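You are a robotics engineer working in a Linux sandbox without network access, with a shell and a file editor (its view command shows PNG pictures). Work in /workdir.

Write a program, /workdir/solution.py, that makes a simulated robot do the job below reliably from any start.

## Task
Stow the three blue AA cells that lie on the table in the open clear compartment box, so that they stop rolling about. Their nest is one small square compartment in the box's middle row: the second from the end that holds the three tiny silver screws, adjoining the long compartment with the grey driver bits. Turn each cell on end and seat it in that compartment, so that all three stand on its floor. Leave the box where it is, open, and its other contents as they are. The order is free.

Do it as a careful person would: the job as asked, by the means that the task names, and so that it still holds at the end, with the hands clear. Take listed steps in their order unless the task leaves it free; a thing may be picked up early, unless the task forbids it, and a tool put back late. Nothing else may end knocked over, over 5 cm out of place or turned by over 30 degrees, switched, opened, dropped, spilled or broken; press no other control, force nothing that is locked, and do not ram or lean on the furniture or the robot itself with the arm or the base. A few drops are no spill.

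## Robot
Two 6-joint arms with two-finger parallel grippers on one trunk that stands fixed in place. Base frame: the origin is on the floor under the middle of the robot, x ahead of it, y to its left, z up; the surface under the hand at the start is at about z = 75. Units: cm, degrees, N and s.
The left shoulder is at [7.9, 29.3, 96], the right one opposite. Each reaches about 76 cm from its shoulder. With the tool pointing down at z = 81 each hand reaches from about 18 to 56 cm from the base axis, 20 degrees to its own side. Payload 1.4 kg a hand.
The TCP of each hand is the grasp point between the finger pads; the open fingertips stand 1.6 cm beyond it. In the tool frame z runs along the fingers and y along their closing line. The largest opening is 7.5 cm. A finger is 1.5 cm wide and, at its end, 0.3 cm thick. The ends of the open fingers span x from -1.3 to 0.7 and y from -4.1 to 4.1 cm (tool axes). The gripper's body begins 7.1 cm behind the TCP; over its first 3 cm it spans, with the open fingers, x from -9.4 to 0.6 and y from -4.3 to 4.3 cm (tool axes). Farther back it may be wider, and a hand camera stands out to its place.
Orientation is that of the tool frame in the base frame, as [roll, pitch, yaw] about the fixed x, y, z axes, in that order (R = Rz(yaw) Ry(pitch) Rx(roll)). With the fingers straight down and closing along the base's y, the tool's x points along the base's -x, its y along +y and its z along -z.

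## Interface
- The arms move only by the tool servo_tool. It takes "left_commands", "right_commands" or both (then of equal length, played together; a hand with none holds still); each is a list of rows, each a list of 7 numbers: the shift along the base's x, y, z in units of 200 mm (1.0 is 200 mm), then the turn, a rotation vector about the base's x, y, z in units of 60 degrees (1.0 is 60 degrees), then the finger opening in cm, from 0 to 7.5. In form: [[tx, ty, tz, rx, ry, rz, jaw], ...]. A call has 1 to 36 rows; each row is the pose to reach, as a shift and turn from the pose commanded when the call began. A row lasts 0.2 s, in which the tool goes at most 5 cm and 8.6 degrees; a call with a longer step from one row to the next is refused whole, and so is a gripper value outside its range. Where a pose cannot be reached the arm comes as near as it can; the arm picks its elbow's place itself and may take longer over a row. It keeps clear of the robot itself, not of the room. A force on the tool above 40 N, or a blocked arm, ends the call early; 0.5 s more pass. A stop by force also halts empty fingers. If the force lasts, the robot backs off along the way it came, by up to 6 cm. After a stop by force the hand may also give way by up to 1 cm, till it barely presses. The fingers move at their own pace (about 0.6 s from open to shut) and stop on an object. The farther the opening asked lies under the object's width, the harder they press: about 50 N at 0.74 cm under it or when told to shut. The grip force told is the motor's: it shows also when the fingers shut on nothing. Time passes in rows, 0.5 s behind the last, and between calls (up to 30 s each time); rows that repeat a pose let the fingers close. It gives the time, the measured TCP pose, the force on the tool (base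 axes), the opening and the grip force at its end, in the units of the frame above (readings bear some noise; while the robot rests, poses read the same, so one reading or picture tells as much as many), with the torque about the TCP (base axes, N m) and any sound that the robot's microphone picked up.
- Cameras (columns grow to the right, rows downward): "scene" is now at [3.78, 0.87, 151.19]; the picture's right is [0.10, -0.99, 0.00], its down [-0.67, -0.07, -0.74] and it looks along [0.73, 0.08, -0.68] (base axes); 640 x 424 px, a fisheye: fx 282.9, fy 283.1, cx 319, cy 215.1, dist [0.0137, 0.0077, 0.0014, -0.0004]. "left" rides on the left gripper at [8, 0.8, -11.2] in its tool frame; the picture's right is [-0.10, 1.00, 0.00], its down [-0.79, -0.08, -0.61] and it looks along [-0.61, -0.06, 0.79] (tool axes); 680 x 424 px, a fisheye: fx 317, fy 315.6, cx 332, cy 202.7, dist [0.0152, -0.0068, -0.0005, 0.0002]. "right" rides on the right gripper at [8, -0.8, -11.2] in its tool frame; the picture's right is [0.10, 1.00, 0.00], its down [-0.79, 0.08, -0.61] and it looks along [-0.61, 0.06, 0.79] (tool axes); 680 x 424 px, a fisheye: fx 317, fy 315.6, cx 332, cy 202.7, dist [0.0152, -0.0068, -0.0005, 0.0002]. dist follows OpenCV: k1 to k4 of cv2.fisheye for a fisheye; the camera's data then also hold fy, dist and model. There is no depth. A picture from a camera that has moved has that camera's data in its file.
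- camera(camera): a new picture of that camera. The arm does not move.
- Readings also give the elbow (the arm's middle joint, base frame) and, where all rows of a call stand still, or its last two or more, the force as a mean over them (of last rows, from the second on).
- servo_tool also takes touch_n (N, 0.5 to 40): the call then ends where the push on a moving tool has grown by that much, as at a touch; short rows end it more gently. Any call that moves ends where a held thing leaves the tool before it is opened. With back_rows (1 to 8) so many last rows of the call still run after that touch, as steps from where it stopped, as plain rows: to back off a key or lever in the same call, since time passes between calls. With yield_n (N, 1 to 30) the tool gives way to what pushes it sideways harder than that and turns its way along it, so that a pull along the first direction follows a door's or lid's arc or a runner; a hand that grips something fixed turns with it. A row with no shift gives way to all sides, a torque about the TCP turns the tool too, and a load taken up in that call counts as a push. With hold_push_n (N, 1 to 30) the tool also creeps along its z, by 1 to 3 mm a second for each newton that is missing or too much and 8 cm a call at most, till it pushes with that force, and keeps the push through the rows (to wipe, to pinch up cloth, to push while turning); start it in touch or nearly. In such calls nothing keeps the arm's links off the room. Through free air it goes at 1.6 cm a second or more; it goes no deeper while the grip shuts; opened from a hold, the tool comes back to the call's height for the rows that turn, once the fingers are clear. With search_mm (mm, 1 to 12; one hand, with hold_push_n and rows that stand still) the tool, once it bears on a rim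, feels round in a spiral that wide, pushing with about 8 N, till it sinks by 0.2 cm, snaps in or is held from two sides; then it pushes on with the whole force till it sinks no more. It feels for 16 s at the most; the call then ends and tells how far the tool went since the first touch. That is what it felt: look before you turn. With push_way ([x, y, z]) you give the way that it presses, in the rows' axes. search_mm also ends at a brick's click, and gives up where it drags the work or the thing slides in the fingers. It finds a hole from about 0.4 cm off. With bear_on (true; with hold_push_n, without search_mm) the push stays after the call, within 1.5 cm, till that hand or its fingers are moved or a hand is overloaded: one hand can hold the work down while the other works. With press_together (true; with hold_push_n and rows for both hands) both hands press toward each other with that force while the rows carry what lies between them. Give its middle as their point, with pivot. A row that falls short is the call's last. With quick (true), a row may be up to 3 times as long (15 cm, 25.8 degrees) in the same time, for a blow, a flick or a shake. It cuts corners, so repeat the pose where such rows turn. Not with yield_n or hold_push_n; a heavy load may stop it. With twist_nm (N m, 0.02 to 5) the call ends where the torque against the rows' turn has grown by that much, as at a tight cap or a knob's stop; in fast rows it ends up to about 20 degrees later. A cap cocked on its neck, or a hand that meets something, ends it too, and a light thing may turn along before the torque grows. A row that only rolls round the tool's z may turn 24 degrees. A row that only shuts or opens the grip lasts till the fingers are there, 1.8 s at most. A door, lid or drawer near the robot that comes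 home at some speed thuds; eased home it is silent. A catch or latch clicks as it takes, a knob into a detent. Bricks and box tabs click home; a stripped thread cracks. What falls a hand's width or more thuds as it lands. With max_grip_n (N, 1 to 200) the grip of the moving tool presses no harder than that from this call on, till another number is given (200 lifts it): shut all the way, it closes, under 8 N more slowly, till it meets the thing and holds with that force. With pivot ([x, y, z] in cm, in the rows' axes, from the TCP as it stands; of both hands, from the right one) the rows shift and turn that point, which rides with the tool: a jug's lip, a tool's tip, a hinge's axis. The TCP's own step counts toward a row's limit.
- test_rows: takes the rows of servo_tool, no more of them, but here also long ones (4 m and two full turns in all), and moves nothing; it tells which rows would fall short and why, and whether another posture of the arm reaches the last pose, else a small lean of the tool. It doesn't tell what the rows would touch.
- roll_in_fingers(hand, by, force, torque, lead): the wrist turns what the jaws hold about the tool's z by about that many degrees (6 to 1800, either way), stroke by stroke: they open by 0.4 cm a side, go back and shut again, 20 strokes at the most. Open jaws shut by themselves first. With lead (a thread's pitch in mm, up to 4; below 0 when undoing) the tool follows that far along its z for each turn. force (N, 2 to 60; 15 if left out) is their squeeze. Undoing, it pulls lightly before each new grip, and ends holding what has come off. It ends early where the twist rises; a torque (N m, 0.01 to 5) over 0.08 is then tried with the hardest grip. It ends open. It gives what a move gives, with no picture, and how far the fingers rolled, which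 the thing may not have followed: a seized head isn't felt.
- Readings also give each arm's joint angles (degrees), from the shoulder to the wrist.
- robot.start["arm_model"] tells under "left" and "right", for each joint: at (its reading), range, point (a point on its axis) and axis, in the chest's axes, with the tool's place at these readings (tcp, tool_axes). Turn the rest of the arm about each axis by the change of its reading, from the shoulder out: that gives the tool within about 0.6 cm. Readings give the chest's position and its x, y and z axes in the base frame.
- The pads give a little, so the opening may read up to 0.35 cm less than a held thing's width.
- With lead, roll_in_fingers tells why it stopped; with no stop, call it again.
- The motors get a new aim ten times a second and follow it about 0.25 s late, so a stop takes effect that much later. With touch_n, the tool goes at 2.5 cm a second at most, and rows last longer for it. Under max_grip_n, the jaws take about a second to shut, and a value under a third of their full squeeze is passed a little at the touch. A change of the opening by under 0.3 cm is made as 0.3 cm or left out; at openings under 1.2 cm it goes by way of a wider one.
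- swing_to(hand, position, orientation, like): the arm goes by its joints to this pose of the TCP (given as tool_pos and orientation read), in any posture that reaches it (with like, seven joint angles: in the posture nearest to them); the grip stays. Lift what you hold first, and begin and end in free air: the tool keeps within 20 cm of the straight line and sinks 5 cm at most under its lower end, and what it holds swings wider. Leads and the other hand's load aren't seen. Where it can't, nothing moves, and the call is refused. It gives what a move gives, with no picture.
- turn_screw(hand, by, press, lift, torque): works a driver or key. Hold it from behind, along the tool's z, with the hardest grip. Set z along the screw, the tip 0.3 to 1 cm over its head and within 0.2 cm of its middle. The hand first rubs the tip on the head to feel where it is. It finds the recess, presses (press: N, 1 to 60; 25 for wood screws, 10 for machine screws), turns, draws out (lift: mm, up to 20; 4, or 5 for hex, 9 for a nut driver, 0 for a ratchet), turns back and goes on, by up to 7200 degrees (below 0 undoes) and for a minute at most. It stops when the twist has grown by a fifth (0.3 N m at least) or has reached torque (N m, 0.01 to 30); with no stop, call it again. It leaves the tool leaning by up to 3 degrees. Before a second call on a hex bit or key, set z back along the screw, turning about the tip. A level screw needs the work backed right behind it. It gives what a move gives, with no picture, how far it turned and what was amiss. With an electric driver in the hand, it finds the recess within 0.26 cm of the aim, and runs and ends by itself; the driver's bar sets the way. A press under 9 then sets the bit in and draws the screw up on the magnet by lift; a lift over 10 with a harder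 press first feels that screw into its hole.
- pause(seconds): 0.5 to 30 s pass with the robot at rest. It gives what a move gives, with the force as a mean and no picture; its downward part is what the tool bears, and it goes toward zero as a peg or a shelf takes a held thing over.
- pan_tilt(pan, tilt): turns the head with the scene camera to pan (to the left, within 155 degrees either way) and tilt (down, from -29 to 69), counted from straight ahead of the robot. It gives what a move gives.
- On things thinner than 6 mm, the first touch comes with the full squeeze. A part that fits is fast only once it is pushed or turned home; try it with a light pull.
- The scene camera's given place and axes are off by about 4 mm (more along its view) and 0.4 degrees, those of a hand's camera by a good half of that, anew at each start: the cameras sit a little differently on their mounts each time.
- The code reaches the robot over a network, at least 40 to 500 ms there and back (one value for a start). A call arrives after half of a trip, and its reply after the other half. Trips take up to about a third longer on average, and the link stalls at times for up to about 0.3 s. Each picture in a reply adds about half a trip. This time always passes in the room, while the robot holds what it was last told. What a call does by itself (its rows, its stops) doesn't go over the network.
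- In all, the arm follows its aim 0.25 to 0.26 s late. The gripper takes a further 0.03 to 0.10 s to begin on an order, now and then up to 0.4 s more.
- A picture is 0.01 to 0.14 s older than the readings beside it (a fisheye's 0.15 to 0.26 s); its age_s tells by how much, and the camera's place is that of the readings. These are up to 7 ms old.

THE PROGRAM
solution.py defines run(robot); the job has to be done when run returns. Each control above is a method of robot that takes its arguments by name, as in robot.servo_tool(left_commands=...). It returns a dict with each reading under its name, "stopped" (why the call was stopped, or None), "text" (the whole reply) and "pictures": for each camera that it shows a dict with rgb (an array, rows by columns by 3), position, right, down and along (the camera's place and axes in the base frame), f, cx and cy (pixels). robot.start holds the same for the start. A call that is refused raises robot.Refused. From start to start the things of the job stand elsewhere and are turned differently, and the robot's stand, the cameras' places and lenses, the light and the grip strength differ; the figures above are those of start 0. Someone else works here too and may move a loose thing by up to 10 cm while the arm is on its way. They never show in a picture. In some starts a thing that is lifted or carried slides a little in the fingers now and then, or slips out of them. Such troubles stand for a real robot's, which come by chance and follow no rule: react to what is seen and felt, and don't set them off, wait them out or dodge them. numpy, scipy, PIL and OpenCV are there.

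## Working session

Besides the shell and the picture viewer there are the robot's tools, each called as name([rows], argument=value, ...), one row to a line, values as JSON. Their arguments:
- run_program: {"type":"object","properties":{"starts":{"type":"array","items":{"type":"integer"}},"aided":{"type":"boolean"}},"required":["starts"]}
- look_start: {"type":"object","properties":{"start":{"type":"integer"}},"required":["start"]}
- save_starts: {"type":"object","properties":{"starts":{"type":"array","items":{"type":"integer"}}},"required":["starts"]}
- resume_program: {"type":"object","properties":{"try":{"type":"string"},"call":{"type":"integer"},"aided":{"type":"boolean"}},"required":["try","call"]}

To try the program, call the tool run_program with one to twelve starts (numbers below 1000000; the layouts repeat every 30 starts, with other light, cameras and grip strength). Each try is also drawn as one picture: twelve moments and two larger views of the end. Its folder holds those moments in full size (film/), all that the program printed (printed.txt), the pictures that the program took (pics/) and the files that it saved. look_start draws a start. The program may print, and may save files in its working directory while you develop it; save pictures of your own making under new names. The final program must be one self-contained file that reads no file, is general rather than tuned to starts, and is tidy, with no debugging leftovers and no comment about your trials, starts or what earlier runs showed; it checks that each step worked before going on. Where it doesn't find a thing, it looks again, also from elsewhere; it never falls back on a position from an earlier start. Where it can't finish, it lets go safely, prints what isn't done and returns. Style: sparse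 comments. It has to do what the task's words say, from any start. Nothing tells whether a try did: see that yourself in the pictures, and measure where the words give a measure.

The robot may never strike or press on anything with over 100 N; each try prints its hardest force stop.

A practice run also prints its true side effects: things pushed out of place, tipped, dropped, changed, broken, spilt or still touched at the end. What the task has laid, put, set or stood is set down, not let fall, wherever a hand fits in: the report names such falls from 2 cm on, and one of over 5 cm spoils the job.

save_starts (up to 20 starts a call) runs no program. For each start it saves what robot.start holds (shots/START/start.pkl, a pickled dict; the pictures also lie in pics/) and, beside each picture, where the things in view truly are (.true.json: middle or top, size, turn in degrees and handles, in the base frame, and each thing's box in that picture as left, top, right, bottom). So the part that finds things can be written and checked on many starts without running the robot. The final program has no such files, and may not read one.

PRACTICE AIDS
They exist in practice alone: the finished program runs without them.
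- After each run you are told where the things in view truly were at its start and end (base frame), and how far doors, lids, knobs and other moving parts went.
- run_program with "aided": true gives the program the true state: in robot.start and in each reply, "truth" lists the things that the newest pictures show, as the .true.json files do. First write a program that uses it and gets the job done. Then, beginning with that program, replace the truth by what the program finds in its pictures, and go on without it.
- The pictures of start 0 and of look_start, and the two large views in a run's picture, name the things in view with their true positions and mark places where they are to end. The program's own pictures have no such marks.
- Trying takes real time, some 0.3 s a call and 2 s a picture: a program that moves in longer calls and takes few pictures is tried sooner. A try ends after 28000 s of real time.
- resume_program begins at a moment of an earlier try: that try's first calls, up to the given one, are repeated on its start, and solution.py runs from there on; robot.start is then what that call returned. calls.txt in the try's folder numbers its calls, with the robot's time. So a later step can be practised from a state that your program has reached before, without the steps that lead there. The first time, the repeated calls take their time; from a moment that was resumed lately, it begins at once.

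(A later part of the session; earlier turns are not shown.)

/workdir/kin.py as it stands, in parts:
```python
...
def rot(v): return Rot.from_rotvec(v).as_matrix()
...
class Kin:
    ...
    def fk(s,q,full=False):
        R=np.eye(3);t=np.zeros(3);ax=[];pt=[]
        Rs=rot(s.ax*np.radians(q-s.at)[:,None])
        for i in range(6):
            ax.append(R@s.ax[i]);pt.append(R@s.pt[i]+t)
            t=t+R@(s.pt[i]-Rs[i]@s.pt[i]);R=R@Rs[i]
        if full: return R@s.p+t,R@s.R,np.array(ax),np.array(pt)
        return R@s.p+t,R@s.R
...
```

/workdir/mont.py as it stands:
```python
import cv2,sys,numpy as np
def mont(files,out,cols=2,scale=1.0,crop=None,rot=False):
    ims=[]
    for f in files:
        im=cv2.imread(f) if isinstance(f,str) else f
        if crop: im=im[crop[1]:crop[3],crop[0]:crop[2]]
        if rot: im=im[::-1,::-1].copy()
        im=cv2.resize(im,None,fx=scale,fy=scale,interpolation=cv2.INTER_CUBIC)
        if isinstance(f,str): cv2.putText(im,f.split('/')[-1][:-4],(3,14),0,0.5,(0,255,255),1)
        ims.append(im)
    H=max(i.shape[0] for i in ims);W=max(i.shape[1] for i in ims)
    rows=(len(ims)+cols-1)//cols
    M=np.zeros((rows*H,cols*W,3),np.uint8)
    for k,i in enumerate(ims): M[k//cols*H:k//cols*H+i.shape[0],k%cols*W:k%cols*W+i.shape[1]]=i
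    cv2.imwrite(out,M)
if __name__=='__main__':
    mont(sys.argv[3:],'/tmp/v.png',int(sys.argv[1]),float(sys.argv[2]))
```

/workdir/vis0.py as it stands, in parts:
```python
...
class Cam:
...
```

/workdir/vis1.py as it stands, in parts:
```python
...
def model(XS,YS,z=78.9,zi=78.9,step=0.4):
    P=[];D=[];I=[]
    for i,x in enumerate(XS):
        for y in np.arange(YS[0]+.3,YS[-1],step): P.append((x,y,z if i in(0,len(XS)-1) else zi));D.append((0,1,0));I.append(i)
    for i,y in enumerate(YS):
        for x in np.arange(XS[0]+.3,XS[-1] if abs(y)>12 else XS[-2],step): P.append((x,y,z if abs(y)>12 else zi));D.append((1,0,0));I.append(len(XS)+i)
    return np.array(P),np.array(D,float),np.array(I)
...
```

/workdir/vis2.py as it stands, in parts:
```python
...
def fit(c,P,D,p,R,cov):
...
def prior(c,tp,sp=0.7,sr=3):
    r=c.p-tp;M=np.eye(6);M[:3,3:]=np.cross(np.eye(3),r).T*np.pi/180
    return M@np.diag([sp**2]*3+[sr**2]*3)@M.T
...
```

View /workdir/start0/pics/000_scene.png

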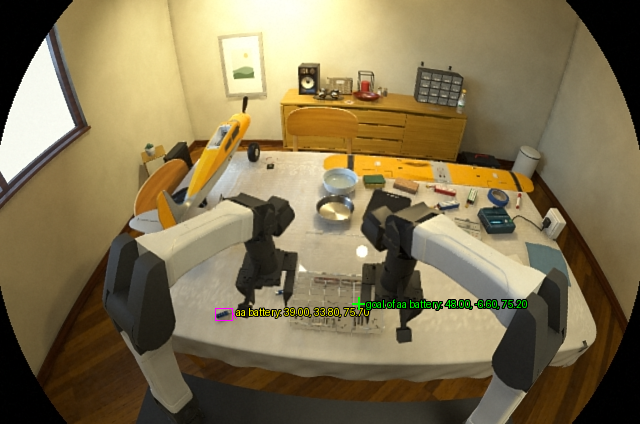

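```bash
cd /workdir; ls runs/007_start1/pics | head -50; python3 mont.py 3 0.7 $(ls runs/007_start1/pics/*right.png | head -12)
```

```text
000_left.json
000_left.png
000_right.json
000_right.png
000_scene.json
000_scene.png
006_right.json
006_right.png
008_right.json
008_right.png
012_right.json
012_right.png
016_right.json
016_right.png
019_right.json
019_right.png
021_right.json
021_right.png
024_right.json
024_right.png
027_right.json
027_right.png
030_right.json
030_right.png
033_right.json
033_right.png
036_right.json
036_right.png
039_right.json
039_right.png
043_right.json
043_right.png
046_right.json
046_right.png
049_right.json
049_right.png
052_right.json
052_right.png
055_right.json
055_right.png
057_right.json
057_right.png
060_right.json
060_right.png
063_right.json
063_right.png
069_left.json
069_left.png
071_left.json
071_left.png
```

View /tmp/v.png

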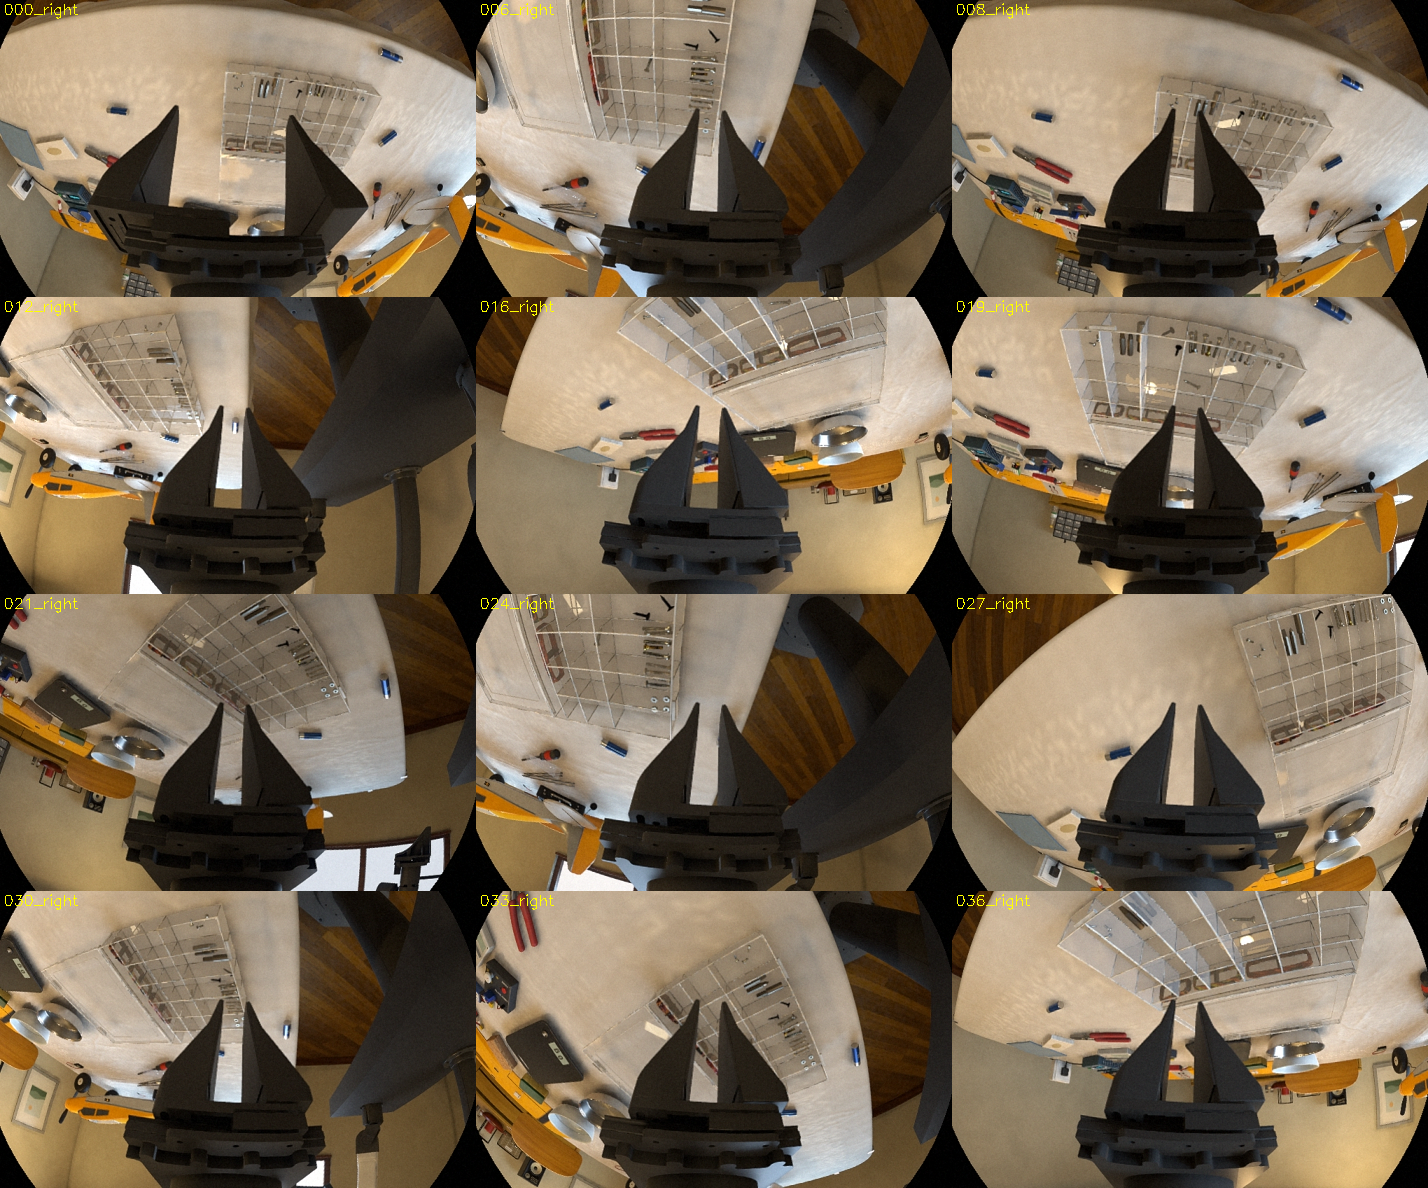

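```bash
cd /workdir; cat > t5.py <<'EOF'
from vis2 import *
XS=np.array([-8.43,-0.917,3.317,6.776,9.0]); YS=np.array([-13.11,-8.695,-4.347,0,4.347,8.695,13.11])
P,D,I=model(XS,YS,78.9,78.64);P=P[I!=4];D=D[I!=4]
np.set_printoptions(suppress=True,linewidth=170,precision=2)
for s,B in((1,[46.8,-10,0]),(10,[41.8,0,0]),(12,[51.8,-5,0])):
    log=pickle.load(open(f'runs/007_start{s}/log.pkl','rb'));out=[];ims=[]
    for i,(h,pic,r,prev,q) in enumerate(log):
        tp=np.array(r[h+'_tool_pos']);c=Cam(pic)
        try: S,p,R,N,*_=fit(c,P+B,D,c.p,c.R,prior(c,tp,0.8,3))
        except Exception as e: print(i,'fail');continue
        dR=R@c.R.T;dp=p+dR@(tp-c.p)-tp
        print(s,h[0],i,'%5.1f'%S,'tcp',dp,'rot',Rot.from_matrix(dR).as_rotvec(degrees=True),np.array(r[h+'_joint angles'])[J].round())
        out.append((i,h,S,p,R,N))
    pickle.dump(out,open(f'runs/007_start{s}/fits.pkl','wb'))
EOF
python3 t5.py
```

```text
1 r 0  12.9 tcp [0.1  1.07 0.17] rot [-2.75 -5.6  -1.68] [ 34.  28.  88.  60.  85. -57.]
1 r 1  11.2 tcp [0.64 0.56 0.05] rot [-3.41 -4.69 -1.23] [ 20.   8. 110.  58.  91.  15.]
1 r 2  18.2 tcp [ 0.    0.11 -0.03] rot [-4.4  -2.35 -1.32] [ -0.  -9. 127.  59.  59. -82.]
1 r 3  11.7 tcp [0.4  0.68 0.67] rot [-2.6  -5.63 -2.13] [ 29.  22.  95.  53. 114.  66.]
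1 r 4  14.9 tcp [0.47 0.88 0.24] rot [-2.32 -5.44 -2.57] [ 33.  20. 101.  45.  98.  26.]
1 r 5  14.5 tcp [0.13 0.68 0.33] rot [-2.79 -3.96 -2.68] [ 16.  13. 105.  41.  78. -29.]
1 r 6  12.2 tcp [0.25 0.97 0.08] rot [-2.38 -5.39 -2.09] [ 37.  20. 109.  43.  78. -56.]
1 r 7  15.6 tcp [ 0.3   0.04 -0.44] rot [-5.26 -3.34 -0.44] [-4. 34. 80. 74. 86. 24.]
1 r 8  14.5 tcp [0.15 0.22 0.06] rot [-3.5  -3.49 -2.07] [ 10.   2. 114.  54.  70. -63.]
1 r 9  10.0 tcp [0.18 0.74 0.16] rot [-3.73 -5.04 -1.29] [ 15.  37.  69.  77.  92. -37.]
1 r 10  13.0 tcp [0.39 0.64 0.64] rot [-2.36 -5.57 -2.22] [ 30.  28.  96.  44. 114.  60.]
1 r 11  13.7 tcp [-0.42  1.41  0.58] rot [-0.61 -6.73 -1.04] [ 50.  30.  96.  54. 114. -88.]
1 r 12  13.8 tcp [-0.05  0.11 -1.18] rot [-5.57 -3.13  0.24] [ 4. 33. 95. 65. 64. 60.]
1 r 13  14.5 tcp [0.29 0.53 0.46] rot [-2.41 -3.63 -3.19] [ 17.   8. 115.  31.  77. -22.]
1 r 14  11.9 tcp [0.18 1.   0.05] rot [-2.26 -5.63 -1.63] [ 35.  41.  78.  59.  88. -35.]
1 r 15  10.5 tcp [-0.29  0.24 -1.18] rot [-5.37 -2.58 -0.27] [ 4. 41. 94. 51. 57. 79.]
1 r 16  16.1 tcp [0.36 0.77 0.3 ] rot [-2.64 -4.85 -1.86] [ 30.  18. 116.  40.  82. -50.]
1 r 17  16.8 tcp [ 0.1   1.73 -0.25] rot [-0.56 -7.04 -0.21] [ 52.  28.  87.  78. 103. -43.]
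1 r 18  16.1 tcp [0.11 0.58 0.22] rot [-3.88 -3.61 -1.82] [  3.  25.  88.  57.  82. -36.]
1 r 19  12.1 tcp [-0.45  0.34 -1.16] rot [-5.68 -2.6  -0.11] [ 1. 45. 71. 71. 56. 76.]
1 l 20  15.3 tcp [ 0.26  0.48 -0.8 ] rot [3.54 1.34 0.59] [ 40.  36.  77.  57.  71. -63.]
1 l 21  14.7 tcp [ 1.06  1.26 -0.9 ] rot [2.79 1.24 0.53] [ 55.  44.  57.  60. 108.  41.]
1 l 22   6.4 tcp [ 0.04 -0.15 -0.67] rot [2.95 2.27 0.64] [ 22.  39.  72.  60.  79. -48.]
1 l 23  17.9 tcp [ 0.23  0.01 -0.77] rot [ 1.51  2.46 -0.96] [ 8. 38. 94. 77. 53. 48.]
1 l 24  12.6 tcp [ 0.89  1.36 -0.76] rot [2.42 1.85 0.16] [46. 38. 78. 61. 98. 64.]
1 l 25  14.7 tcp [ 0.39  0.67 -0.74] rot [3.52 0.82 0.2 ] [ 47.  26.  94.  59.  74. -81.]
1 l 26  17.0 tcp [ 0.82  0.72 -0.76] rot [ 2.8  -0.5   0.26] [ 62.  29.  94.  57. 124. -90.]
1 l 27  12.0 tcp [-0.02  0.66 -1.2 ] rot [2.41 1.72 0.01] [28. 54. 61. 66. 65. 88.]
1 l 28  12.3 tcp [ 0.75  1.44 -0.81] rot [2.24 1.24 0.17] [ 48.  59.  38.  73. 120.  69.]
1 l 29  12.4 tcp [ 0.75  0.64 -0.73] rot [ 2.55  2.24 -0.15] [ 34.  16. 118.  26.  96.  14.]
1 l 30  14.5 tcp [ 0.59  0.76 -0.88] rot [3.5  0.91 0.59] [ 49.  40.  67.  62.  81. -38.]
1 l 31   8.2 tcp [ 0.47  0.37 -0.84] rot [3.35 1.37 0.31] [ 41.  32.  86.  50.  86. -19.]
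1 l 32  17.2 tcp [ 0.82  0.56 -0.56] rot [ 2.73 -0.13  0.2 ] [ 56.  38.  77.  72. 108. -66.]
1 l 33  12.7 tcp [ 0.79  0.32 -1.  ] rot [2.43 2.52 0.07] [ 32.   8. 128.   9.  91.   1.]
1 l 34  14.0 tcp [ 0.36  0.6  -0.72] rot [3.05 0.7  0.44] [ 46.  47.  72.  61.  91. -81.]
1 l 35  11.0 tcp [ 0.01  0.23 -0.85] rot [3.63 1.49 0.19] [ 37.  55.  56.  60.  72. -64.]
1 l 36  12.5 tcp [ 1.07  1.1  -0.94] rot [3.31 1.11 0.68] [ 57.  32.  93.  31. 101.  23.]
1 l 37  15.3 tcp [ 1.08  1.45 -0.7 ] rot [2.67 0.55 0.41] [ 58.  46.  62.  60. 120.  68.]
1 l 38  13.4 tcp [-0.03 -0.1  -0.83] rot [3.08 2.13 0.07] [ 26.  29.  81.  65.  66. -77.]
1 l 39  12.5 tcp [ 0.67  0.4  -1.1 ] rot [2.87 2.21 0.77] [ 36.  20. 104.  26.  81. -15.]
10 r 0  11.9 tcp [ 0.08 -0.25 -0.07] rot [-2.45 -0.81  0.91] [ 50.  34.  79.  64.  85. -58.]
10 r 1   6.9 tcp [-0.01 -0.01  0.07] rot [-1.93 -0.08  1.01] [ 42.  11. 106.  60.  91.  15.]
10 r 2  17.7 tcp [ 0.08 -0.18 -0.13] rot [-1.32 -0.56  0.67] [ 27. -10. 127.  59.  59. -83.]
10 r 3  14.0 tcp [-0.07 -0.1  -0.09] rot [-2.4   0.52  0.36] [ 45.  25.  91.  54. 114.  65.]
10 r 4  12.0 tcp [ 0.08 -0.04 -0.17] rot [-1.68  0.25  1.12] [26. 34. 93. 51. 65. 93.]
10 r 5  12.3 tcp [ 0.08 -0.26 -0.17] rot [-2.64  0.23  0.39] [49. 26. 93. 47. 97. 26.]
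10 r 6  13.5 tcp [-0.19 -0.22 -0.25] rot [-1.66 -0.37  0.64] [ 33.  14. 105.  41.  78. -28.]
10 r 7  17.1 tcp [0.06 0.33 0.18] rot [-1.1  -0.04  1.17] [14. 26. 92. 69. 86. 24.]
10 r 8  18.4 tcp [ 0.07 -0.36 -0.08] rot [-1.49 -0.41  0.51] [ 32.   2. 114.  54.  70. -62.]
10 r 9  14.3 tcp [-0.11 -0.18 -0.15] rot [-2.44  0.23  0.54] [ 45.  30.  92.  46. 114.  60.]
10 r 10  16.7 tcp [-0.01 -0.08 -0.21] rot [-2.48 -0.02  0.35] [ 56.   7. 113.  50. 130.  75.]
10 r 11  15.4 tcp [ 0.24 -0.27 -0.11] rot [-2.23 -0.8   0.82] [ 64.  36.  86.  57. 114. -88.]
10 r 12  13.6 tcp [ 0.22  0.12 -0.01] rot [-1.55 -0.33  1.3 ] [23. 36. 91. 66. 64. 60.]
10 r 13  13.7 tcp [-0.05 -0.4  -0.33] rot [-1.57 -0.31  0.37] [ 34.   8. 114.  31.  77. -23.]
10 r 14  12.4 tcp [ 0.16  0.05 -0.06] rot [-1.44 -0.1   1.2 ] [20. 42. 92. 52. 57. 80.]
10 r 15  16.7 tcp [ 0.3  -0.47 -0.12] rot [-1.75 -0.68  0.66] [ 49.  23. 110.  42.  82. -51.]
10 r 16  15.1 tcp [ 0.39 -0.19  0.01] rot [-1.65 -0.82  0.83] [ 61.  20. 112.  52. 100. -68.]
10 r 17  11.0 tcp [-0.19  0.05 -0.09] rot [-1.26  0.16  0.97] [ 20.  18.  97.  54.  82. -37.]
10 r 18  14.0 tcp [0.11 0.23 0.  ] rot [-1.64 -0.05  1.26] [16. 45. 72. 71. 56. 76.]
10 r 19  15.5 tcp [0.2  0.11 0.2 ] rot [-1.78 -0.19  0.84] [24. 27. 95. 68. 80. 44.]
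10 l 20  14.1 tcp [-0.18  0.21 -0.23] rot [0.39 0.73 3.75] [ 32.  15. 109.  47.  71. -64.]
10 l 21  11.1 tcp [ 0.09  0.36 -0.19] rot [-2.1  -1.96  2.77] [ 49.  38.  70.  62. 123.  72.]
10 l 22  14.1 tcp [-0.2   0.04 -0.29] rot [-0.32 -0.34  3.63] [ 43.  38.  76.  57.  89. -12.]
10 l 23  15.6 tcp [ 0.15  0.26 -0.22] rot [-1.74 -0.42  3.45] [ 52.  18.  97.  46. 108.  42.]
10 l 24  11.8 tcp [-0.17 -0.35 -0.23] rot [-0.39  0.37  3.49] [ 11.  21.  98.  50.  79. -48.]
10 l 25  16.2 tcp [ 0.3  -0.01 -0.61] rot [1.9  1.48 2.04] [-14.  24. 116.  72.  57.  40.]
10 l 26  13.6 tcp [ 0.35  0.23 -0.15] rot [-0.15 -0.78  3.7 ] [ 40.  15. 111.  51.  98.  63.]
10 l 27  15.9 tcp [-0.05  0.32 -0.21] rot [0.62 0.31 3.7 ] [ 40.   4. 121.  53.  74. -81.]
10 l 28  13.8 tcp [ 0.31  0.18 -0.56] rot [1.57 0.39 2.81] [20. 36. 80. 79. 65. 57.]
10 l 29  16.8 tcp [-0.04  0.35 -0.31] rot [-2.17 -1.69  3.11] [ 61.  12. 118.  54. 124. -83.]
10 l 30  11.6 tcp [ 0.13  0.18 -0.39] rot [1.41 0.46 3.22] [18. 33. 99. 51. 65. 84.]
10 l 31  15.3 tcp [ 0.35 -0.04 -0.14] rot [-1.19 -0.39  3.16] [ 21.  -2. 138.  24.  95.  14.]
10 l 32  15.3 tcp [-0.11  0.21 -0.33] rot [-0.18 -0.09  3.89] [ 44.  16. 103.  50.  82. -38.]
10 l 33   9.6 tcp [-0.04 -0.16 -0.29] rot [-0.45 -0.09  3.43] [ 33.  12. 114.  42.  86. -19.]
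10 l 34  12.2 tcp [-0.36  0.01 -0.02] rot [1.05 0.75 3.63] [   6.   27.   82.   78.   65. -107.]
10 l 35  14.8 tcp [ 0.18 -0.03 -0.05] rot [-1.86  0.2   2.75] [ 20. -13. 147.  11.  90.   1.]
10 l 36  13.3 tcp [ 0.29  0.36 -0.25] rot [-0.11 -1.2   3.77] [36. 21. 93. 65. 98. 88.]
10 l 37  12.9 tcp [-0.39  0.14 -0.16] rot [0.61 0.94 3.6 ] [ 27.  34.  82.  57.  66. -72.]
10 l 38  10.0 tcp [-0.27  0.11 -0.25] rot [0.34 0.41 4.2 ] [ 29.  34.  96.  43.  72. -64.]
10 l 39  13.5 tcp [ 0.11  0.13 -0.17] rot [-1.33  0.06  3.5 ] [ 55.  10. 124.  22. 101.  24.]
12 r 0  13.2 tcp [ 0.51 -0.23 -0.36] rot [-5.2  -1.33  3.07] [ 36.  45.  59.  71.  85. -58.]
12 r 1   8.8 tcp [ 0.18  0.1  -0.38] rot [-4.84  0.43  3.16] [25. 23. 91. 63. 91. 15.]
12 r 2  18.5 tcp [ 0.27  0.08 -0.86] rot [-4.55 -0.44  2.78] [ 10.   4. 114.  56.  59. -80.]
12 r 3  13.1 tcp [ 0.18 -0.02 -0.45] rot [-5.12  0.81  2.19] [ 31.  37.  71.  61. 114.  64.]
12 r 4  12.4 tcp [-0.12  0.64 -1.16] rot [-3.97 -0.17  3.16] [16. 44. 75. 57. 65. 95.]
12 r 5  14.5 tcp [ 0.29 -0.21 -0.68] rot [-5.33 -0.14  2.12] [35. 35. 79. 52. 97. 26.]
12 r 6  15.1 tcp [ 0.12  0.02 -0.88] rot [-4.9  -0.22  2.07] [ 20.  27.  86.  46.  78. -28.]
12 r 7  16.1 tcp [ 0.31 -0.05 -0.73] rot [-4.6  -0.36  2.78] [ 17.  16.  99.  55.  70. -62.]
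12 r 8  13.8 tcp [ 0.19 -0.05 -0.5 ] rot [-5.14  0.62  2.04] [ 32.  42.  72.  52. 114.  60.]
12 r 9  14.9 tcp [0.82 0.13 0.08] rot [-5.32 -1.66  2.99] [ 49.  45.  71.  63. 114. -90.]
12 r 10  13.9 tcp [-0.17  0.61 -0.82] rot [-3.58 -0.07  4.08] [11. 47. 72. 74. 64. 63.]
12 r 11  14.4 tcp [ 0.31 -0.19 -0.96] rot [-4.83 -0.18  1.46] [ 22.  21.  98.  34.  78. -22.]
12 r 12  11.9 tcp [ 0.44 -0.36 -0.4 ] rot [-4.73 -1.04  3.06] [ 36.  63.  38.  77.  88. -35.]
12 r 13  11.9 tcp [-0.22  0.82 -1.15] rot [-3.58 -0.06  3.61] [10. 54. 70. 60. 57. 82.]
12 r 14  13.4 tcp [-0.08  0.33 -0.59] rot [-4.41  0.7   2.79] [  9.  38.  67.  64.  82. -36.]
12 r 15  16.8 tcp [ 0.08  0.17 -0.62] rot [-3.61  0.42  3.72] [11. 40. 73. 75. 81. 45.]
12 r 16  12.0 tcp [-0.24  1.31 -1.07] rot [-3.13 -0.09  3.7 ] [-5. 61. 51. 79. 47. 73.]
12 r 17  15.2 tcp [ 0.09  0.15 -1.19] rot [-4.23 -0.71  3.04] [24. 26. 90. 63. 74. 97.]
12 r 18   8.8 tcp [ 0.1   0.28 -0.71] rot [-4.35  0.21  2.61] [  6.  38.  84.  49.  65. -69.]
12 r 19  15.8 tcp [ 0.14 -0.18 -0.52] rot [-5.07  0.    2.56] [29. 52. 52. 67. 92. 12.]
12 l 20  14.7 tcp [0.1  0.37 0.08] rot [-0.52 -1.22  0.2 ] [ 46.  42.  59.  59. 108.  42.]
12 l 21   8.8 tcp [ 0.44 -0.31  0.02] rot [ 0.36 -1.89  0.13] [ 15.  47.  56.  66.  79. -47.]
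12 l 22  14.7 tcp [-0.27  0.17 -0.54] rot [ 0.93 -1.89 -0.95] [-2. 42. 86. 80. 53. 49.]
12 l 23  13.0 tcp [0.05 0.35 0.02] rot [-0.29 -1.31  0.  ] [36. 38. 78. 61. 98. 64.]
12 l 24  14.2 tcp [ 0.67 -0.33  0.06] rot [-0.37 -1.69  0.07] [ 37.  26.  93.  59.  75. -81.]
12 l 25  16.7 tcp [ 0.19 -0.59  0.06] rot [-1.15 -1.42 -0.08] [ 52.  30.  92.  57. 124. -91.]
12 l 26  11.9 tcp [-0.46  0.1  -0.22] rot [ 0.3  -1.78 -0.29] [20. 57. 55. 68. 65. 89.]
12 l 27  14.3 tcp [0.4  0.29 0.18] rot [ 0.02 -1.38 -0.31] [ 23.  20. 112.  28.  95.  13.]
12 l 28  14.7 tcp [ 0.62 -0.01 -0.04] rot [-0.47 -1.92  0.22] [ 40.  40.  66.  62.  82. -38.]
12 l 29   9.6 tcp [ 0.54 -0.12 -0.08] rot [-0.16 -1.57 -0.33] [ 32.  35.  82.  52.  86. -18.]
12 l 30  15.0 tcp [0.31 0.13 0.31] rot [ 0.06 -1.5  -0.6 ] [ 22.  12. 123.  10.  90.   0.]
12 l 31  11.4 tcp [ 0.58 -0.11  0.06] rot [ 0.06 -1.83  0.39] [ 29.  60.  47.  64.  72. -63.]
12 l 32  13.6 tcp [0.23 0.34 0.13] rot [-0.35 -1.38  0.27] [ 48.  31.  95.  30. 101.  23.]
12 l 33  16.3 tcp [-0.17  0.28  0.09] rot [-0.63 -1.32  0.16] [ 50.  46.  63.  60. 120.  68.]
12 l 34  14.2 tcp [ 0.53 -0.45 -0.04] rot [ 0.32 -1.93  0.04] [ 18.  35.  72.  68.  65. -77.]
12 l 35  13.7 tcp [0.5  0.23 0.14] rot [-0.02 -1.52  0.12] [ 27.  23. 101.  27.  81. -15.]
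12 l 36  18.2 tcp [-0.1   0.28 -0.56] rot [ 0.37 -2.05 -0.72] [10. 42. 80. 78. 59. 55.]
12 l 37  14.9 tcp [-0.24  0.19  0.09] rot [-0.61 -1.05  0.1 ] [ 48.  53.  60.  66. 119.  86.]
12 l 38  10.4 tcp [ 0.53 -0.13 -0.02] rot [ 0.16 -1.68 -0.16] [ 28.  30.  82.  55.  84. -23.]
12 l 39  12.3 tcp [ 0.98 -1.21 -1.07] rot [-0.66 -1.65 -0.57] [  8.  13. 106.  61.  51. -90.]
```

```bash
cd /workdir; cat > t6.py <<'EOF'
from vis2 import *
from scipy.optimize import least_squares
np.set_printoptions(suppress=True,linewidth=200,precision=2)
def fk2(k,q,geo=None):
    return k.fk(q,True)
for s in (1,10,12):
    st=pickle.load(open(f'shots/{s}/start.pkl','rb'));log=pickle.load(open(f'runs/007_start{s}/log.pkl','rb'));fits=pickle.load(open(f'runs/007_start{s}/fits.pkl','rb'))
    for h in ('right','left'):
        k=Kin(st,h);obs=[]
        for i,hh,S,p,R,N in fits:
            if hh!=h or S<8: continue
            _,pic,r,prev,qc=log[i];c=Cam(pic)
            q=np.array(r[h+'_joint angles'])[J];tp=np.array(r[h+'_tool_pos']);tR=Rot.from_euler('xyz',r[h+'_orientation'],degrees=True).as_matrix()
            mp=(c.p-tp)@tR;mR=tR.T@c.R
            p0,R0,ax,pt=k.fk(q,True)
            com=0.5*(pt[5]+tp)
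            tau=np.einsum('ij,ij->i',np.cross(com-pt,[0,0,-1]),ax)/40
            cov=np.linalg.inv(N/0.3**2+1e-3*np.eye(6))+np.diag([0.03**2]*3+[0.08**2]*3)
            obs.append((q,p0-tp,mp,mR,p,R,tau,np.sign(qc-prev),np.linalg.cholesky(np.linalg.inv(cov)).T,tp,c))
        def res(x,mode,raw=False):
            r=[];rr=[]
            for q,d0,mp,mR,p,R,tau,sg,L,tp,c in obs:
                dq=x[:6].copy()
                if 's' in mode: dq+=x[12:18]*tau
                if 'b' in mode: dq+=x[18:24]*sg
                if 'g' in mode: dq+=x[24:30]*(q-k.at)/50
                p1,R1=k.fk(q+dq);p1=p1-d0
                cp=p1+R1@(mp+x[6:9]);cR=R1@rot(np.radians(x[9:12]))@mR
                if 'B' in mode: cp=cp+x[30:33]
                e=np.r_[p-cp,Rot.from_matrix(R@cR.T).as_rotvec(degrees=True)]
                r+=list(L@e);rr.append(np.r_[e[:3]+np.cross(np.radians(e[3:]),tp-c.p),e[3:]])
            if raw: return np.array(rr)
            return np.r_[r,x[:6]/4,x[6:9]/0.25,x[9:12]/0.25,x[12:18]/2,x[18:24]/0.3,x[24:30]/1,x[30:33]/0.3]
        for mode in ('','s','sb','sbg','sbB'):
            o=least_squares(res,np.zeros(33),args=(mode,),loss='soft_l1',max_nfev=15);r=res(o.x,mode,True);x=o.x
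            print(s,h[0],'%-4s'%mode,'%5.0f'%o.cost,'off',x[:6],'mnt',x[6:12],'mad',np.median(abs(r),0)*1.48)
            if mode in('sb','sbg','sbB'): print('        sag',x[12:18],'bl',x[18:24],'g',x[24:30] if 'g' in mode else x[30:33])
EOF
python3 t6.py
```

```text
1 r        473 off [ 2.56 -1.39  2.73 -4.23  4.89  3.66] mnt [-0.32 -0.04 -0.31  0.43 -0.1   0.02] mad [0.17 0.2  0.16 0.54 0.46 0.28]
1 r s      457 off [ 2.58 -2.61  2.54 -3.92  4.98  2.36] mnt [-0.3   0.24 -0.31  0.45 -0.23  1.35] mad [0.18 0.21 0.12 0.52 0.57 0.28]
1 r sb     482 off [ 2.55 -3.27  2.68 -4.18  5.17  2.59] mnt [-0.25  0.2  -0.41 -0.04 -0.09  0.99] mad [0.21 0.17 0.18 0.49 0.78 0.16]
        sag [-0.    2.3  -0.38 -0.78 -0.93  0.01] bl [-0.    0.04 -0.12 -0.16  0.02 -0.2 ] g [0. 0. 0.]
1 r sbg    441 off [ 2.54 -1.46  1.67 -3.42  5.01  2.15] mnt [-0.25  0.28 -0.14  0.19 -0.02  1.51] mad [0.13 0.22 0.13 0.71 0.61 0.23]
        sag [ 0.   -0.26  1.26  0.18 -0.19  0.01] bl [-0.09  0.08  0.13 -0.22  0.01 -0.23] g [ 0.58  0.76 -0.71  0.86  0.56  0.07]
1 r sbB    177 off [ 0.9   0.34 -0.92 -3.4   5.03  2.05] mnt [-0.21  0.   -0.12  0.09 -0.34 -0.08] mad [0.1  0.08 0.08 0.4  0.32 0.14]
        sag [-0.   -0.    1.61 -0.76 -0.86  0.  ] bl [-0.16 -0.   -0.01 -0.08  0.    0.01] g [-1.34  0.82  0.12]
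1 l        337 off [-0.61  1.64 -2.55  3.53  1.41 -0.4 ] mnt [-0.36  0.14  0.73  0.36  0.65 -0.03] mad [0.12 0.28 0.1  0.28 0.33 0.24]
1 l s      303 off [-0.6   2.84 -4.76  3.9   1.45 -0.39] mnt [-0.31  0.12  0.9   0.32  0.47 -0.03] mad [0.13 0.3  0.06 0.23 0.34 0.22]
1 l sb     253 off [-0.36  1.88 -4.42  4.12  1.4  -0.22] mnt [-0.38  0.27  0.99  0.23  0.38 -0.05] mad [0.12 0.17 0.07 0.16 0.28 0.2 ]
        sag [-0.   -0.21  2.13  0.49  2.06 -0.02] bl [-0.21 -0.02  0.11 -0.1  -0.14 -0.03] g [0. 0. 0.]
1 l sbg    223 off [ 0.26  3.85 -6.55  3.96  1.34 -0.29] mnt [-0.38  0.22  0.93  0.27  0.2  -0.04] mad [0.1  0.14 0.05 0.16 0.2  0.16]
        sag [ 0.   -2.55  5.32 -0.96 -2.23 -0.03] bl [-0.15 -0.06  0.06 -0.09 -0.02 -0.03] g [-0.56  0.96 -0.16 -0.3  -1.16 -0.02]
1 l sbB    117 off [ 0.61 -0.2  -1.53  3.53  1.35  0.7 ] mnt [-0.47  0.18  0.52  0.06  0.44 -0.04] mad [0.04 0.08 0.05 0.09 0.15 0.18]
        sag [ 0.    0.47  0.62  1.99  0.32 -0.02] bl [-0.23 -0.    0.03 -0.06 -0.1  -0.03] g [ 1.03  0.28 -0.59]
10 r        266 off [ 0.16  0.95 -1.3   1.48  1.14 -0.86] mnt [ 0.2   0.22 -0.01  0.35 -0.05 -0.02] mad [0.13 0.16 0.15 0.26 0.45 0.19]
10 r s      218 off [ 0.2   1.25 -2.93  1.47  1.14 -0.79] mnt [ 0.19  0.2   0.07  0.41 -0.11 -0.02] mad [0.05 0.15 0.1  0.41 0.29 0.18]
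10 r sb     205 off [ 0.24  1.08 -3.07  1.38  1.13 -0.76] mnt [ 0.17  0.2   0.02  0.39 -0.18 -0.02] mad [0.05 0.16 0.06 0.35 0.29 0.18]
        sag [-0.   -0.2   2.93  1.12 -0.16 -0.04] bl [-0.1  -0.06 -0.02  0.03 -0.1   0.  ] g [0. 0. 0.]
10 r sbg    194 off [ 0.2   0.44 -2.53  1.16  1.15 -0.73] mnt [ 0.12  0.19 -0.04  0.36 -0.4  -0.02] mad [0.07 0.09 0.08 0.37 0.17 0.19]
        sag [-0.    0.72  1.99  0.46 -5.41 -0.02] bl [-0.05 -0.08 -0.07  0.01  0.01  0.01] g [-0.33 -0.35  0.36 -0.38 -1.26  0.02]
10 r sbB    166 off [ 0.05 -1.47  0.75 -0.13  1.23 -0.95] mnt [ 0.07  0.17 -0.44  0.27 -0.11 -0.02] mad [0.05 0.06 0.07 0.38 0.25 0.18]
        sag [-0.    1.16  1.36  1.47  0.21 -0.02] bl [-0.08 -0.08 -0.05 -0.02 -0.09 -0.04] g [ 0.53  0.63 -0.03]
10 l        230 off [-0.11 -0.58  1.24 -1.05  0.57  3.58] mnt [-0.16  0.06  0.12  0.02 -0.12 -0.01] mad [0.17 0.13 0.13 0.17 0.19 0.34]
10 l s      205 off [-0.12 -1.03  0.86 -0.84  0.52  3.59] mnt [-0.14  0.07  0.23 -0.03 -0.1  -0.01] mad [0.13 0.13 0.09 0.16 0.19 0.3 ]
10 l sb     185 off [-0.06 -0.71  0.81 -0.98  0.52  3.62] mnt [-0.14  0.06  0.14 -0.01 -0.13  0.01] mad [0.15 0.11 0.09 0.13 0.16 0.16]
        sag [-0.    0.23  0.46  0.92  1.22 -0.01] bl [-0.14 -0.07 -0.07  0.02 -0.07 -0.09] g [0. 0. 0.]
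10 l sbg    138 off [-0.02  1.47 -0.21 -1.68  0.52  3.55] mnt [-0.14  0.06  0.17  0.02 -0.2  -0.01] mad [0.06 0.05 0.06 0.13 0.21 0.19]
        sag [-0.   -2.66  2.87 -2.25 -0.83 -0.03] bl [-0.13 -0.05 -0.02  0.02 -0.06 -0.06] g [-0.13  0.65 -1.11 -1.22 -0.44 -0.04]
10 l sbB    165 off [ 0.28 -0.79 -0.41  0.27  0.53  4.48] mnt [-0.14  0.17  0.17 -0.06 -0.13  0.56] mad [0.06 0.12 0.07 0.12 0.19 0.12]
        sag [0.   0.32 0.39 1.05 0.68 0.  ] bl [-0.15 -0.06 -0.05 -0.02 -0.06 -0.08] g [-0.01  0.3  -0.5 ]
12 r        365 off [ 1.39  2.08 -3.93  3.62  3.88 -1.7 ] mnt [ 0.1   0.21  0.75  0.18  0.39 -0.32] mad [0.19 0.19 0.27 0.33 0.3  0.2 ]
12 r s      281 off [ 1.4   3.78 -7.76  3.78  3.83 -2.07] mnt [0.08 0.24 0.83 0.26 0.24 0.09] mad [0.12 0.2  0.06 0.29 0.34 0.21]
12 r sb     272 off [ 1.47  2.65 -4.37  2.88  4.03 -1.44] mnt [ 0.1   0.14  0.48  0.15  0.32 -0.46] mad [0.1  0.13 0.17 0.25 0.37 0.1 ]
        sag [-0.   -0.53  1.51  1.67  0.   -0.  ] bl [-0.13 -0.11 -0.06 -0.06  0.17  0.1 ] g [0. 0. 0.]
12 r sbg    277 off [ 1.47  1.38 -2.56  2.38  3.89 -1.11] mnt [ 0.09  0.    0.27  0.27  0.3  -0.78] mad [0.15 0.12 0.08 0.34 0.43 0.16]
        sag [ 0.    1.15 -0.88  0.38  0.09 -0.  ] bl [-0.06 -0.07 -0.15  0.05  0.12  0.1 ] g [-0.83 -0.95  0.79 -0.54  0.06  0.06]
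12 r sbB    138 off [ 0.95 -0.02 -0.29  1.32  3.91 -1.49] mnt [ 0.11 -0.06  0.03  0.15  0.31 -0.92] mad [0.07 0.07 0.07 0.35 0.18 0.1 ]
        sag [0.   0.15 1.   0.8  0.16 0.  ] bl [-0.15 -0.08 -0.09  0.01 -0.03  0.06] g [ 0.78  0.81 -0.22]
12 l        290 off [ 0.37 -0.93  1.56 -2.04  0.56  0.11] mnt [-0.15  0.42  0.06 -0.33  0.06 -0.07] mad [0.19 0.17 0.1  0.19 0.15 0.23]
12 l s      270 off [ 0.4  -1.55  1.24 -2.06  0.62  0.15] mnt [-0.17  0.43  0.1  -0.26  0.01 -0.07] mad [0.2  0.12 0.08 0.17 0.23 0.24]
12 l sb     226 off [ 0.42 -0.82  1.1  -2.35  0.63  0.2 ] mnt [-0.1   0.45 -0.14 -0.23 -0.02 -0.07] mad [0.15 0.09 0.07 0.13 0.14 0.21]
        sag [-0.    0.14  0.64  1.12 -0.41 -0.02] bl [-0.18 -0.09 -0.19 -0.1  -0.14 -0.13] g [0. 0. 0.]
12 l sbg    178 off [ 0.59  0.89  0.74 -2.93  0.6   0.12] mnt [-0.13  0.41 -0.19 -0.23 -0.18 -0.05] mad [0.08 0.06 0.1  0.07 0.15 0.2 ]
        sag [-0.   -1.5   1.66 -2.56 -4.12 -0.04] bl [-0.15 -0.07 -0.08 -0.09 -0.14 -0.17] g [-0.16 -0.43 -1.46 -1.45 -0.73  0.07]
12 l sbB    198 off [ 0.38  0.05 -1.01 -1.1   0.61  0.16] mnt [-0.11  0.42  0.02 -0.26 -0.03 -0.05] mad [0.08 0.1  0.06 0.11 0.11 0.21]
        sag [-0.   -0.13  1.04  0.92 -0.7  -0.03] bl [-0.2  -0.03 -0.08 -0.09 -0.16 -0.12] g [-0.35  0.22 -0.24]
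```

```bash
cd /workdir; cat > t7.py <<'EOF'
from vis2 import *
np.set_printoptions(suppress=True,linewidth=200,precision=2)
def feats(k,q,sg,cp):
    p0,R0,ax,pt=k.fk(q,True)
    Jq=np.vstack([np.cross(ax,cp-pt).T*np.pi/180,ax.T])
    tau=np.einsum('ij,ij->i',np.cross(0.5*(pt[5]+p0)-pt,[0,0,-1]),ax)/40
    F={'off':(Jq,4),'sag':(Jq*tau,1.5),'bl':(Jq*sg,0.2),'blg':(Jq*np.sign(tau),0.2),'sin':(np.c_[Jq*np.sin(np.radians(q)),Jq*np.cos(np.radians(q))],0.7),
       'sin2':(np.c_[Jq*np.sin(np.radians(2*q)),Jq*np.cos(np.radians(2*q))],0.3)}
    F['B']=(np.vstack([np.eye(3),np.zeros((3,3))]),1)
    F['BR']=(np.vstack([np.cross(np.eye(3),cp-pt[1]).T*np.pi/180,np.eye(3)]),1)
    F['mp']=(np.vstack([R0,np.zeros((3,3))]),0.25);F['mr']=(np.vstack([np.zeros((3,3)),R0]),0.25)
    F['mR']=(np.vstack([np.cross(R0.T,cp-p0).T*np.pi/180,R0]),2)
    F['mP']=(np.vstack([R0,np.zeros((3,3))]),1)
    L=[];
    for i in range(5):
        d=pt[i+1]-pt[i]
        if np.linalg.norm(d)>1: L.append(np.r_[d/np.linalg.norm(d),0,0,0])
    F['len']=(np.array(L).T,0.3)
    T=[]
    for i in range(1,6):
        n=np.cross(ax[i-1],ax[i]);
        if np.linalg.norm(n)<0.3: n=pt[i]-pt[i-1]
        n/=np.linalg.norm(n)
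        for a in (n,np.cross(n,ax[i])): T.append(np.r_[np.cross(a,cp-pt[i])*np.pi/180,a])
    F['tw']=(np.array(T).T,0.5)
    return F
D=[]
for s in (1,10,12):
    st=pickle.load(open(f'shots/{s}/start.pkl','rb'));log=pickle.load(open(f'runs/007_start{s}/log.pkl','rb'));fits=pickle.load(open(f'runs/007_start{s}/fits.pkl','rb'))
    for h in ('right','left'):
        k=Kin(st,h);obs=[]
        for i,hh,S,p,R,N in fits:
            if hh!=h or S<8: continue
            _,pic,r,prev,qc=log[i];c=Cam(pic)
            q=np.array(r[h+'_joint angles'])[J];tp=np.array(r[h+'_tool_pos']);tR=Rot.from_euler('xyz',r[h+'_orientation'],degrees=True).as_matrix()
            cov=np.linalg.inv(N/0.3**2+1e-3*np.eye(6))+np.diag([0.05**2]*3+[0.15**2]*3)
            obs.append((q,np.sign(qc-prev),c,p,R,np.linalg.cholesky(np.linalg.inv(cov)).T,tp))
        D.append((s,h,k,obs))
def run(names,show=False):
  out=[]
  for s,h,k,obs in D:
    off=np.zeros(6)
    for it in range(3):
        A=[];b=[];Ls=[];lev=[]
        for q,sg,c,p,R,L,tp in obs:
            p0,R0=k.fk(q);p1,R1=k.fk(q+off);dR=R1@R0.T;cp=p1+dR@(c.p-p0);cR=dR@c.R
            F=feats(k,q+off,sg,cp);A.append(np.hstack([F[n][0] for n in names]));sd=np.concatenate([[F[n][1]]*F[n][0].shape[1] for n in names])
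            b.append(np.r_[p-cp,Rot.from_matrix(R@cR.T).as_rotvec(degrees=True)]+F['off'][0]@off);Ls.append(L);lev.append(tp-c.p)
        A=np.array(A);b=np.array(b);Ls=np.array(Ls);LA=Ls@A;Lb=(Ls@b[...,None])[...,0]
        def solve(m):
            a=LA[m].reshape(-1,A.shape[2]);y=Lb[m].ravel();w=np.ones(len(y))
            for _ in range(5):
                x=np.linalg.solve(a.T@(a*w[:,None])+np.diag(sd**-2.),a.T@(w*y));w=1/(1+((y-a@x)/2)**2)
            return x
        x=solve(np.ones(len(b),bool));off=x[:6]
    e=np.array([b[i]-A[i]@solve(np.arange(len(b))!=i) for i in range(len(b))])
    e[:,:3]+=np.cross(np.radians(e[:,3:]),lev)
    out.append(np.sqrt((e**2).mean(0)))
    if show: 
        print(s,h,out[-1]);j=0
        for n in names: m=F[n][0].shape[1];print('   ',n,x[j:j+m],end='');j+=m
        print()
  print(names,np.sqrt((np.array(out)**2).mean(0)))
base=['off','mp','mr','B']
run(['off','mp','mr']);run(base)
for n in ('sag','bl','blg','sin','sin2','BR','mR','mP','len','tw'): run(base+[n])
base+=['sag','bl']
for n in ('blg','sin','sin2','BR','mR','mP','len','tw'): run(base+[n])
run(base+['BR','mR'],True)
EOF
python3 t7.py
```

```text
['off', 'mp', 'mr'] [0.23 0.24 0.19 0.41 0.46 0.29]
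['off', 'mp', 'mr', 'B'] [0.13 0.19 0.16 0.31 0.36 0.26]
['off', 'mp', 'mr', 'B', 'sag'] [0.11 0.19 0.16 0.34 0.26 0.26]
['off', 'mp', 'mr', 'B', 'bl'] [0.12 0.16 0.16 0.33 0.31 0.22]
['off', 'mp', 'mr', 'B', 'blg'] [0.13 0.2  0.15 0.33 0.29 0.25]
['off', 'mp', 'mr', 'B', 'sin'] [0.09 0.15 0.15 0.33 0.28 0.25]
['off', 'mp', 'mr', 'B', 'sin2'] [0.09 0.15 0.15 0.32 0.29 0.25]
['off', 'mp', 'mr', 'B', 'BR'] [0.13 0.19 0.13 0.26 0.33 0.26]
['off', 'mp', 'mr', 'B', 'mR'] [0.13 0.19 0.15 0.31 0.36 0.26]
['off', 'mp', 'mr', 'B', 'mP'] [0.14 0.19 0.16 0.31 0.36 0.26]
['off', 'mp', 'mr', 'B', 'len'] [0.09 0.15 0.14 0.31 0.34 0.26]
['off', 'mp', 'mr', 'B', 'tw'] [0.13 0.19 0.16 0.29 0.31 0.27]
['off', 'mp', 'mr', 'B', 'sag', 'bl', 'blg'] [0.1  0.16 0.16 0.35 0.24 0.22]
['off', 'mp', 'mr', 'B', 'sag', 'bl', 'sin'] [0.09 0.14 0.15 0.34 0.26 0.23]
['off', 'mp', 'mr', 'B', 'sag', 'bl', 'sin2'] [0.09 0.14 0.16 0.34 0.26 0.22]
['off', 'mp', 'mr', 'B', 'sag', 'bl', 'BR'] [0.09 0.14 0.13 0.22 0.21 0.19]
['off', 'mp', 'mr', 'B', 'sag', 'bl', 'mR'] [0.1  0.16 0.16 0.35 0.25 0.21]
['off', 'mp', 'mr', 'B', 'sag', 'bl', 'mP'] [0.1  0.16 0.16 0.35 0.25 0.21]
['off', 'mp', 'mr', 'B', 'sag', 'bl', 'len'] [0.08 0.13 0.15 0.35 0.25 0.21]
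['off', 'mp', 'mr', 'B', 'sag', 'bl', 'tw'] [0.1  0.14 0.16 0.33 0.25 0.18]
1 right [0.1  0.06 0.08 0.21 0.18 0.09]
    off [ 0.83  2.18 -0.82 -3.11  4.4   1.74]    mp [-0.25 -0.01 -0.02]    mr [ 0.   -0.05  0.01]    B [-1.39  0.66  0.07]    sag [ 0.   -0.4   0.75  1.02  1.95 -0.02]    bl [-0.19 -0.   -0.01 -0.06 -0.06  0.  ]    BR [-0.16 -1.65  0.21]    mR [ 0.21 -0.22  0.47]
1 left [0.07 0.11 0.08 0.16 0.24 0.21]
    off [ 0.74 -0.17 -1.23  3.62  1.1   0.11]    mp [-0.39  0.13  0.55]    mr [-0.03  0.01 -0.03]    B [ 1.09  0.33 -0.66]    sag [ 0.    0.5   0.18  1.98  0.77 -0.22]    bl [-0.25 -0.03  0.02 -0.06 -0.07  0.01]    BR [ 0.13 -0.29  0.06]    mR [ 0.09  0.45 -0.66]
10 right [0.07 0.07 0.08 0.27 0.23 0.1 ]
    off [ 0.27  0.27 -0.07  0.78  0.37 -0.34]    mp [ 0.07  0.05 -0.27]    mr [-0.01 -0.03 -0.01]    B [ 0.47  0.31 -0.25]    sag [0.   0.68 0.85 1.19 1.95 0.06]    bl [-0.13 -0.09 -0.04 -0.05 -0.1  -0.01]    BR [-0.09 -1.47 -0.04]    mR [ 0.35 -0.04 -0.32]
10 left [0.12 0.15 0.11 0.15 0.25 0.28]
    off [ 0.61 -0.54 -0.47  0.4   0.28  3.13]    mp [-0.16  0.01  0.24]    mr [ 0.   -0.   -0.01]    B [-0.05  0.41 -0.48]    sag [ 0.    0.31  0.05  1.48  0.82 -0.02]    bl [-0.14  0.   -0.01 -0.03 -0.08 -0.08]    BR [ 0.14 -0.29  0.31]    mR [-0.04 -0.12 -0.83]
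12 right [0.05 0.08 0.06 0.22 0.23 0.08]
    off [ 1.01  1.57 -1.24  2.21  3.43 -1.78]    mp [0.15 0.04 0.18]    mr [ 0.    0.06 -0.01]    B [ 0.67  0.76 -0.48]    sag [ 0.   -0.21  1.01  0.95  1.91  0.05]    bl [-0.17 -0.08 -0.09 -0.04 -0.12  0.04]    BR [-0.01 -1.27 -0.11]    mR [ 0.2   0.25 -0.62]
12 left [0.14 0.27 0.26 0.28 0.15 0.27]
    off [ 1.09  0.08 -1.09 -1.23  0.5  -1.23]    mp [-0.11  0.35  0.06]    mr [-0.07 -0.02 -0.08]    B [-0.39  0.32 -0.1 ]    sag [ 0.   -0.12  0.99  1.14 -0.49 -0.04]    bl [-0.21 -0.01 -0.03 -0.06 -0.15 -0.14]    BR [0.2  0.08 0.68]    mR [-0.19 -0.01 -1.41]
['off', 'mp', 'mr', 'B', 'sag', 'bl', 'BR', 'mR'] [0.09 0.14 0.13 0.22 0.21 0.19]
```

```bash
cd /workdir; cat shots/0/pics/000_scene.true.json | head -c 1800; echo; cat > t8.py <<'EOF'
from vis0 import *
ims=[]
for s in (0,3,7,12):
    st=pickle.load(open(f'shots/{s}/start.pkl','rb'))
    im=st['pictures']['right']['rgb'][...,::-1]
    ims+= [im[130:230,215:295],im[140:240,385:465]]
mont(ims,'/tmp/v.png',4,4)
EOF
python3 t8.py
```

```text
{"time_s": 0.0, "things": [{"name": "aa battery", "centre": [39.0, 33.8, 75.7], "size": [5.0, 1.4, 1.5], "yaw": 122.0, "tilt": 0, "foot_top_z": [75.0, 76.4], "box": [215, 308, 232, 320]}, {"name": "spare compartment", "top": [48.0, -6.6, 75.2], "size": [4.0, 3.9], "yaw": 90.0}, {"name": "aa battery", "centre": [50.1, -25.8, 75.7], "size": [5.0, 1.4, 1.5], "yaw": 69.0, "tilt": 0, "foot_top_z": [75.0, 76.4]}, {"name": "aa battery", "centre": [49.6, 17.4, 75.7], "size": [5.0, 1.4, 1.5], "yaw": -69.0, "tilt": 0, "foot_top_z": [75.0, 76.4]}, {"name": "nylon wing screw", "centre": [40.7, 7.8, 75.5], "size": [0.8, 0.7, 3.0], "yaw": -90.0, "tilt": 94, "foot_top_z": [75.0, 75.9]}, {"name": "nylon wing screw", "centre": [40.5, 6.9, 75.5], "size": [0.8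, 0.7, 3.0], "yaw": 90.0, "tilt": 94, "foot_top_z": [75.0, 75.9]}, {"name": "nylon wing screw", "centre": [40.7, 6.0, 75.5], "size": [0.8, 0.7, 3.0], "yaw": -90.0, "tilt": 94, "foot_top_z": [75.0, 75.9]}, {"name": "nylon wing screw", "centre": [40.5, 5.1, 75.5], "size": [0.8, 0.7, 3.0], "yaw": 90.0, "tilt": 94, "foot_top_z": [75.0, 75.9]}, {"name": "steel bolt", "centre": [40.8, 3.7, 75.4], "size": [0.7, 0.6, 3.0], "yaw": 89.0, "tilt": 93, "foot_top_z": [75.1, 75.8]}, {"name": "bit holder", "centre": [40.9, -5.1, 75.6], "size": [1.0, 0.9, 4.0], "yaw": 88.0, "tilt": 90, "foot_top_z": [75.2, 76.1]}, {"name": "brass bolt", "centre": [41.1, 2.8, 75.4], "size": [0.7, 0.6, 2.0], "yaw": -88.0, "tilt": 94, "foot_top_z": [75.1, 75.8]}, {"name": "steel bolt", "centre": [40.7, 2.2, 75.4], "size": [0.7, 0.6, 3.0], "yaw": 94.0, "tilt": 93, "foot_top_z": [75.1, 75.8]}, {"name": "flat driver bit", "centre": [42.1, -7.4, 75.5], "size": [0.7, 0.6, 3.4], "yaw": -90.0, "tilt": 90, "foot_top_z": [75.2, 75.8]}, {"name": "cross driver bit", "centre": [42.
```

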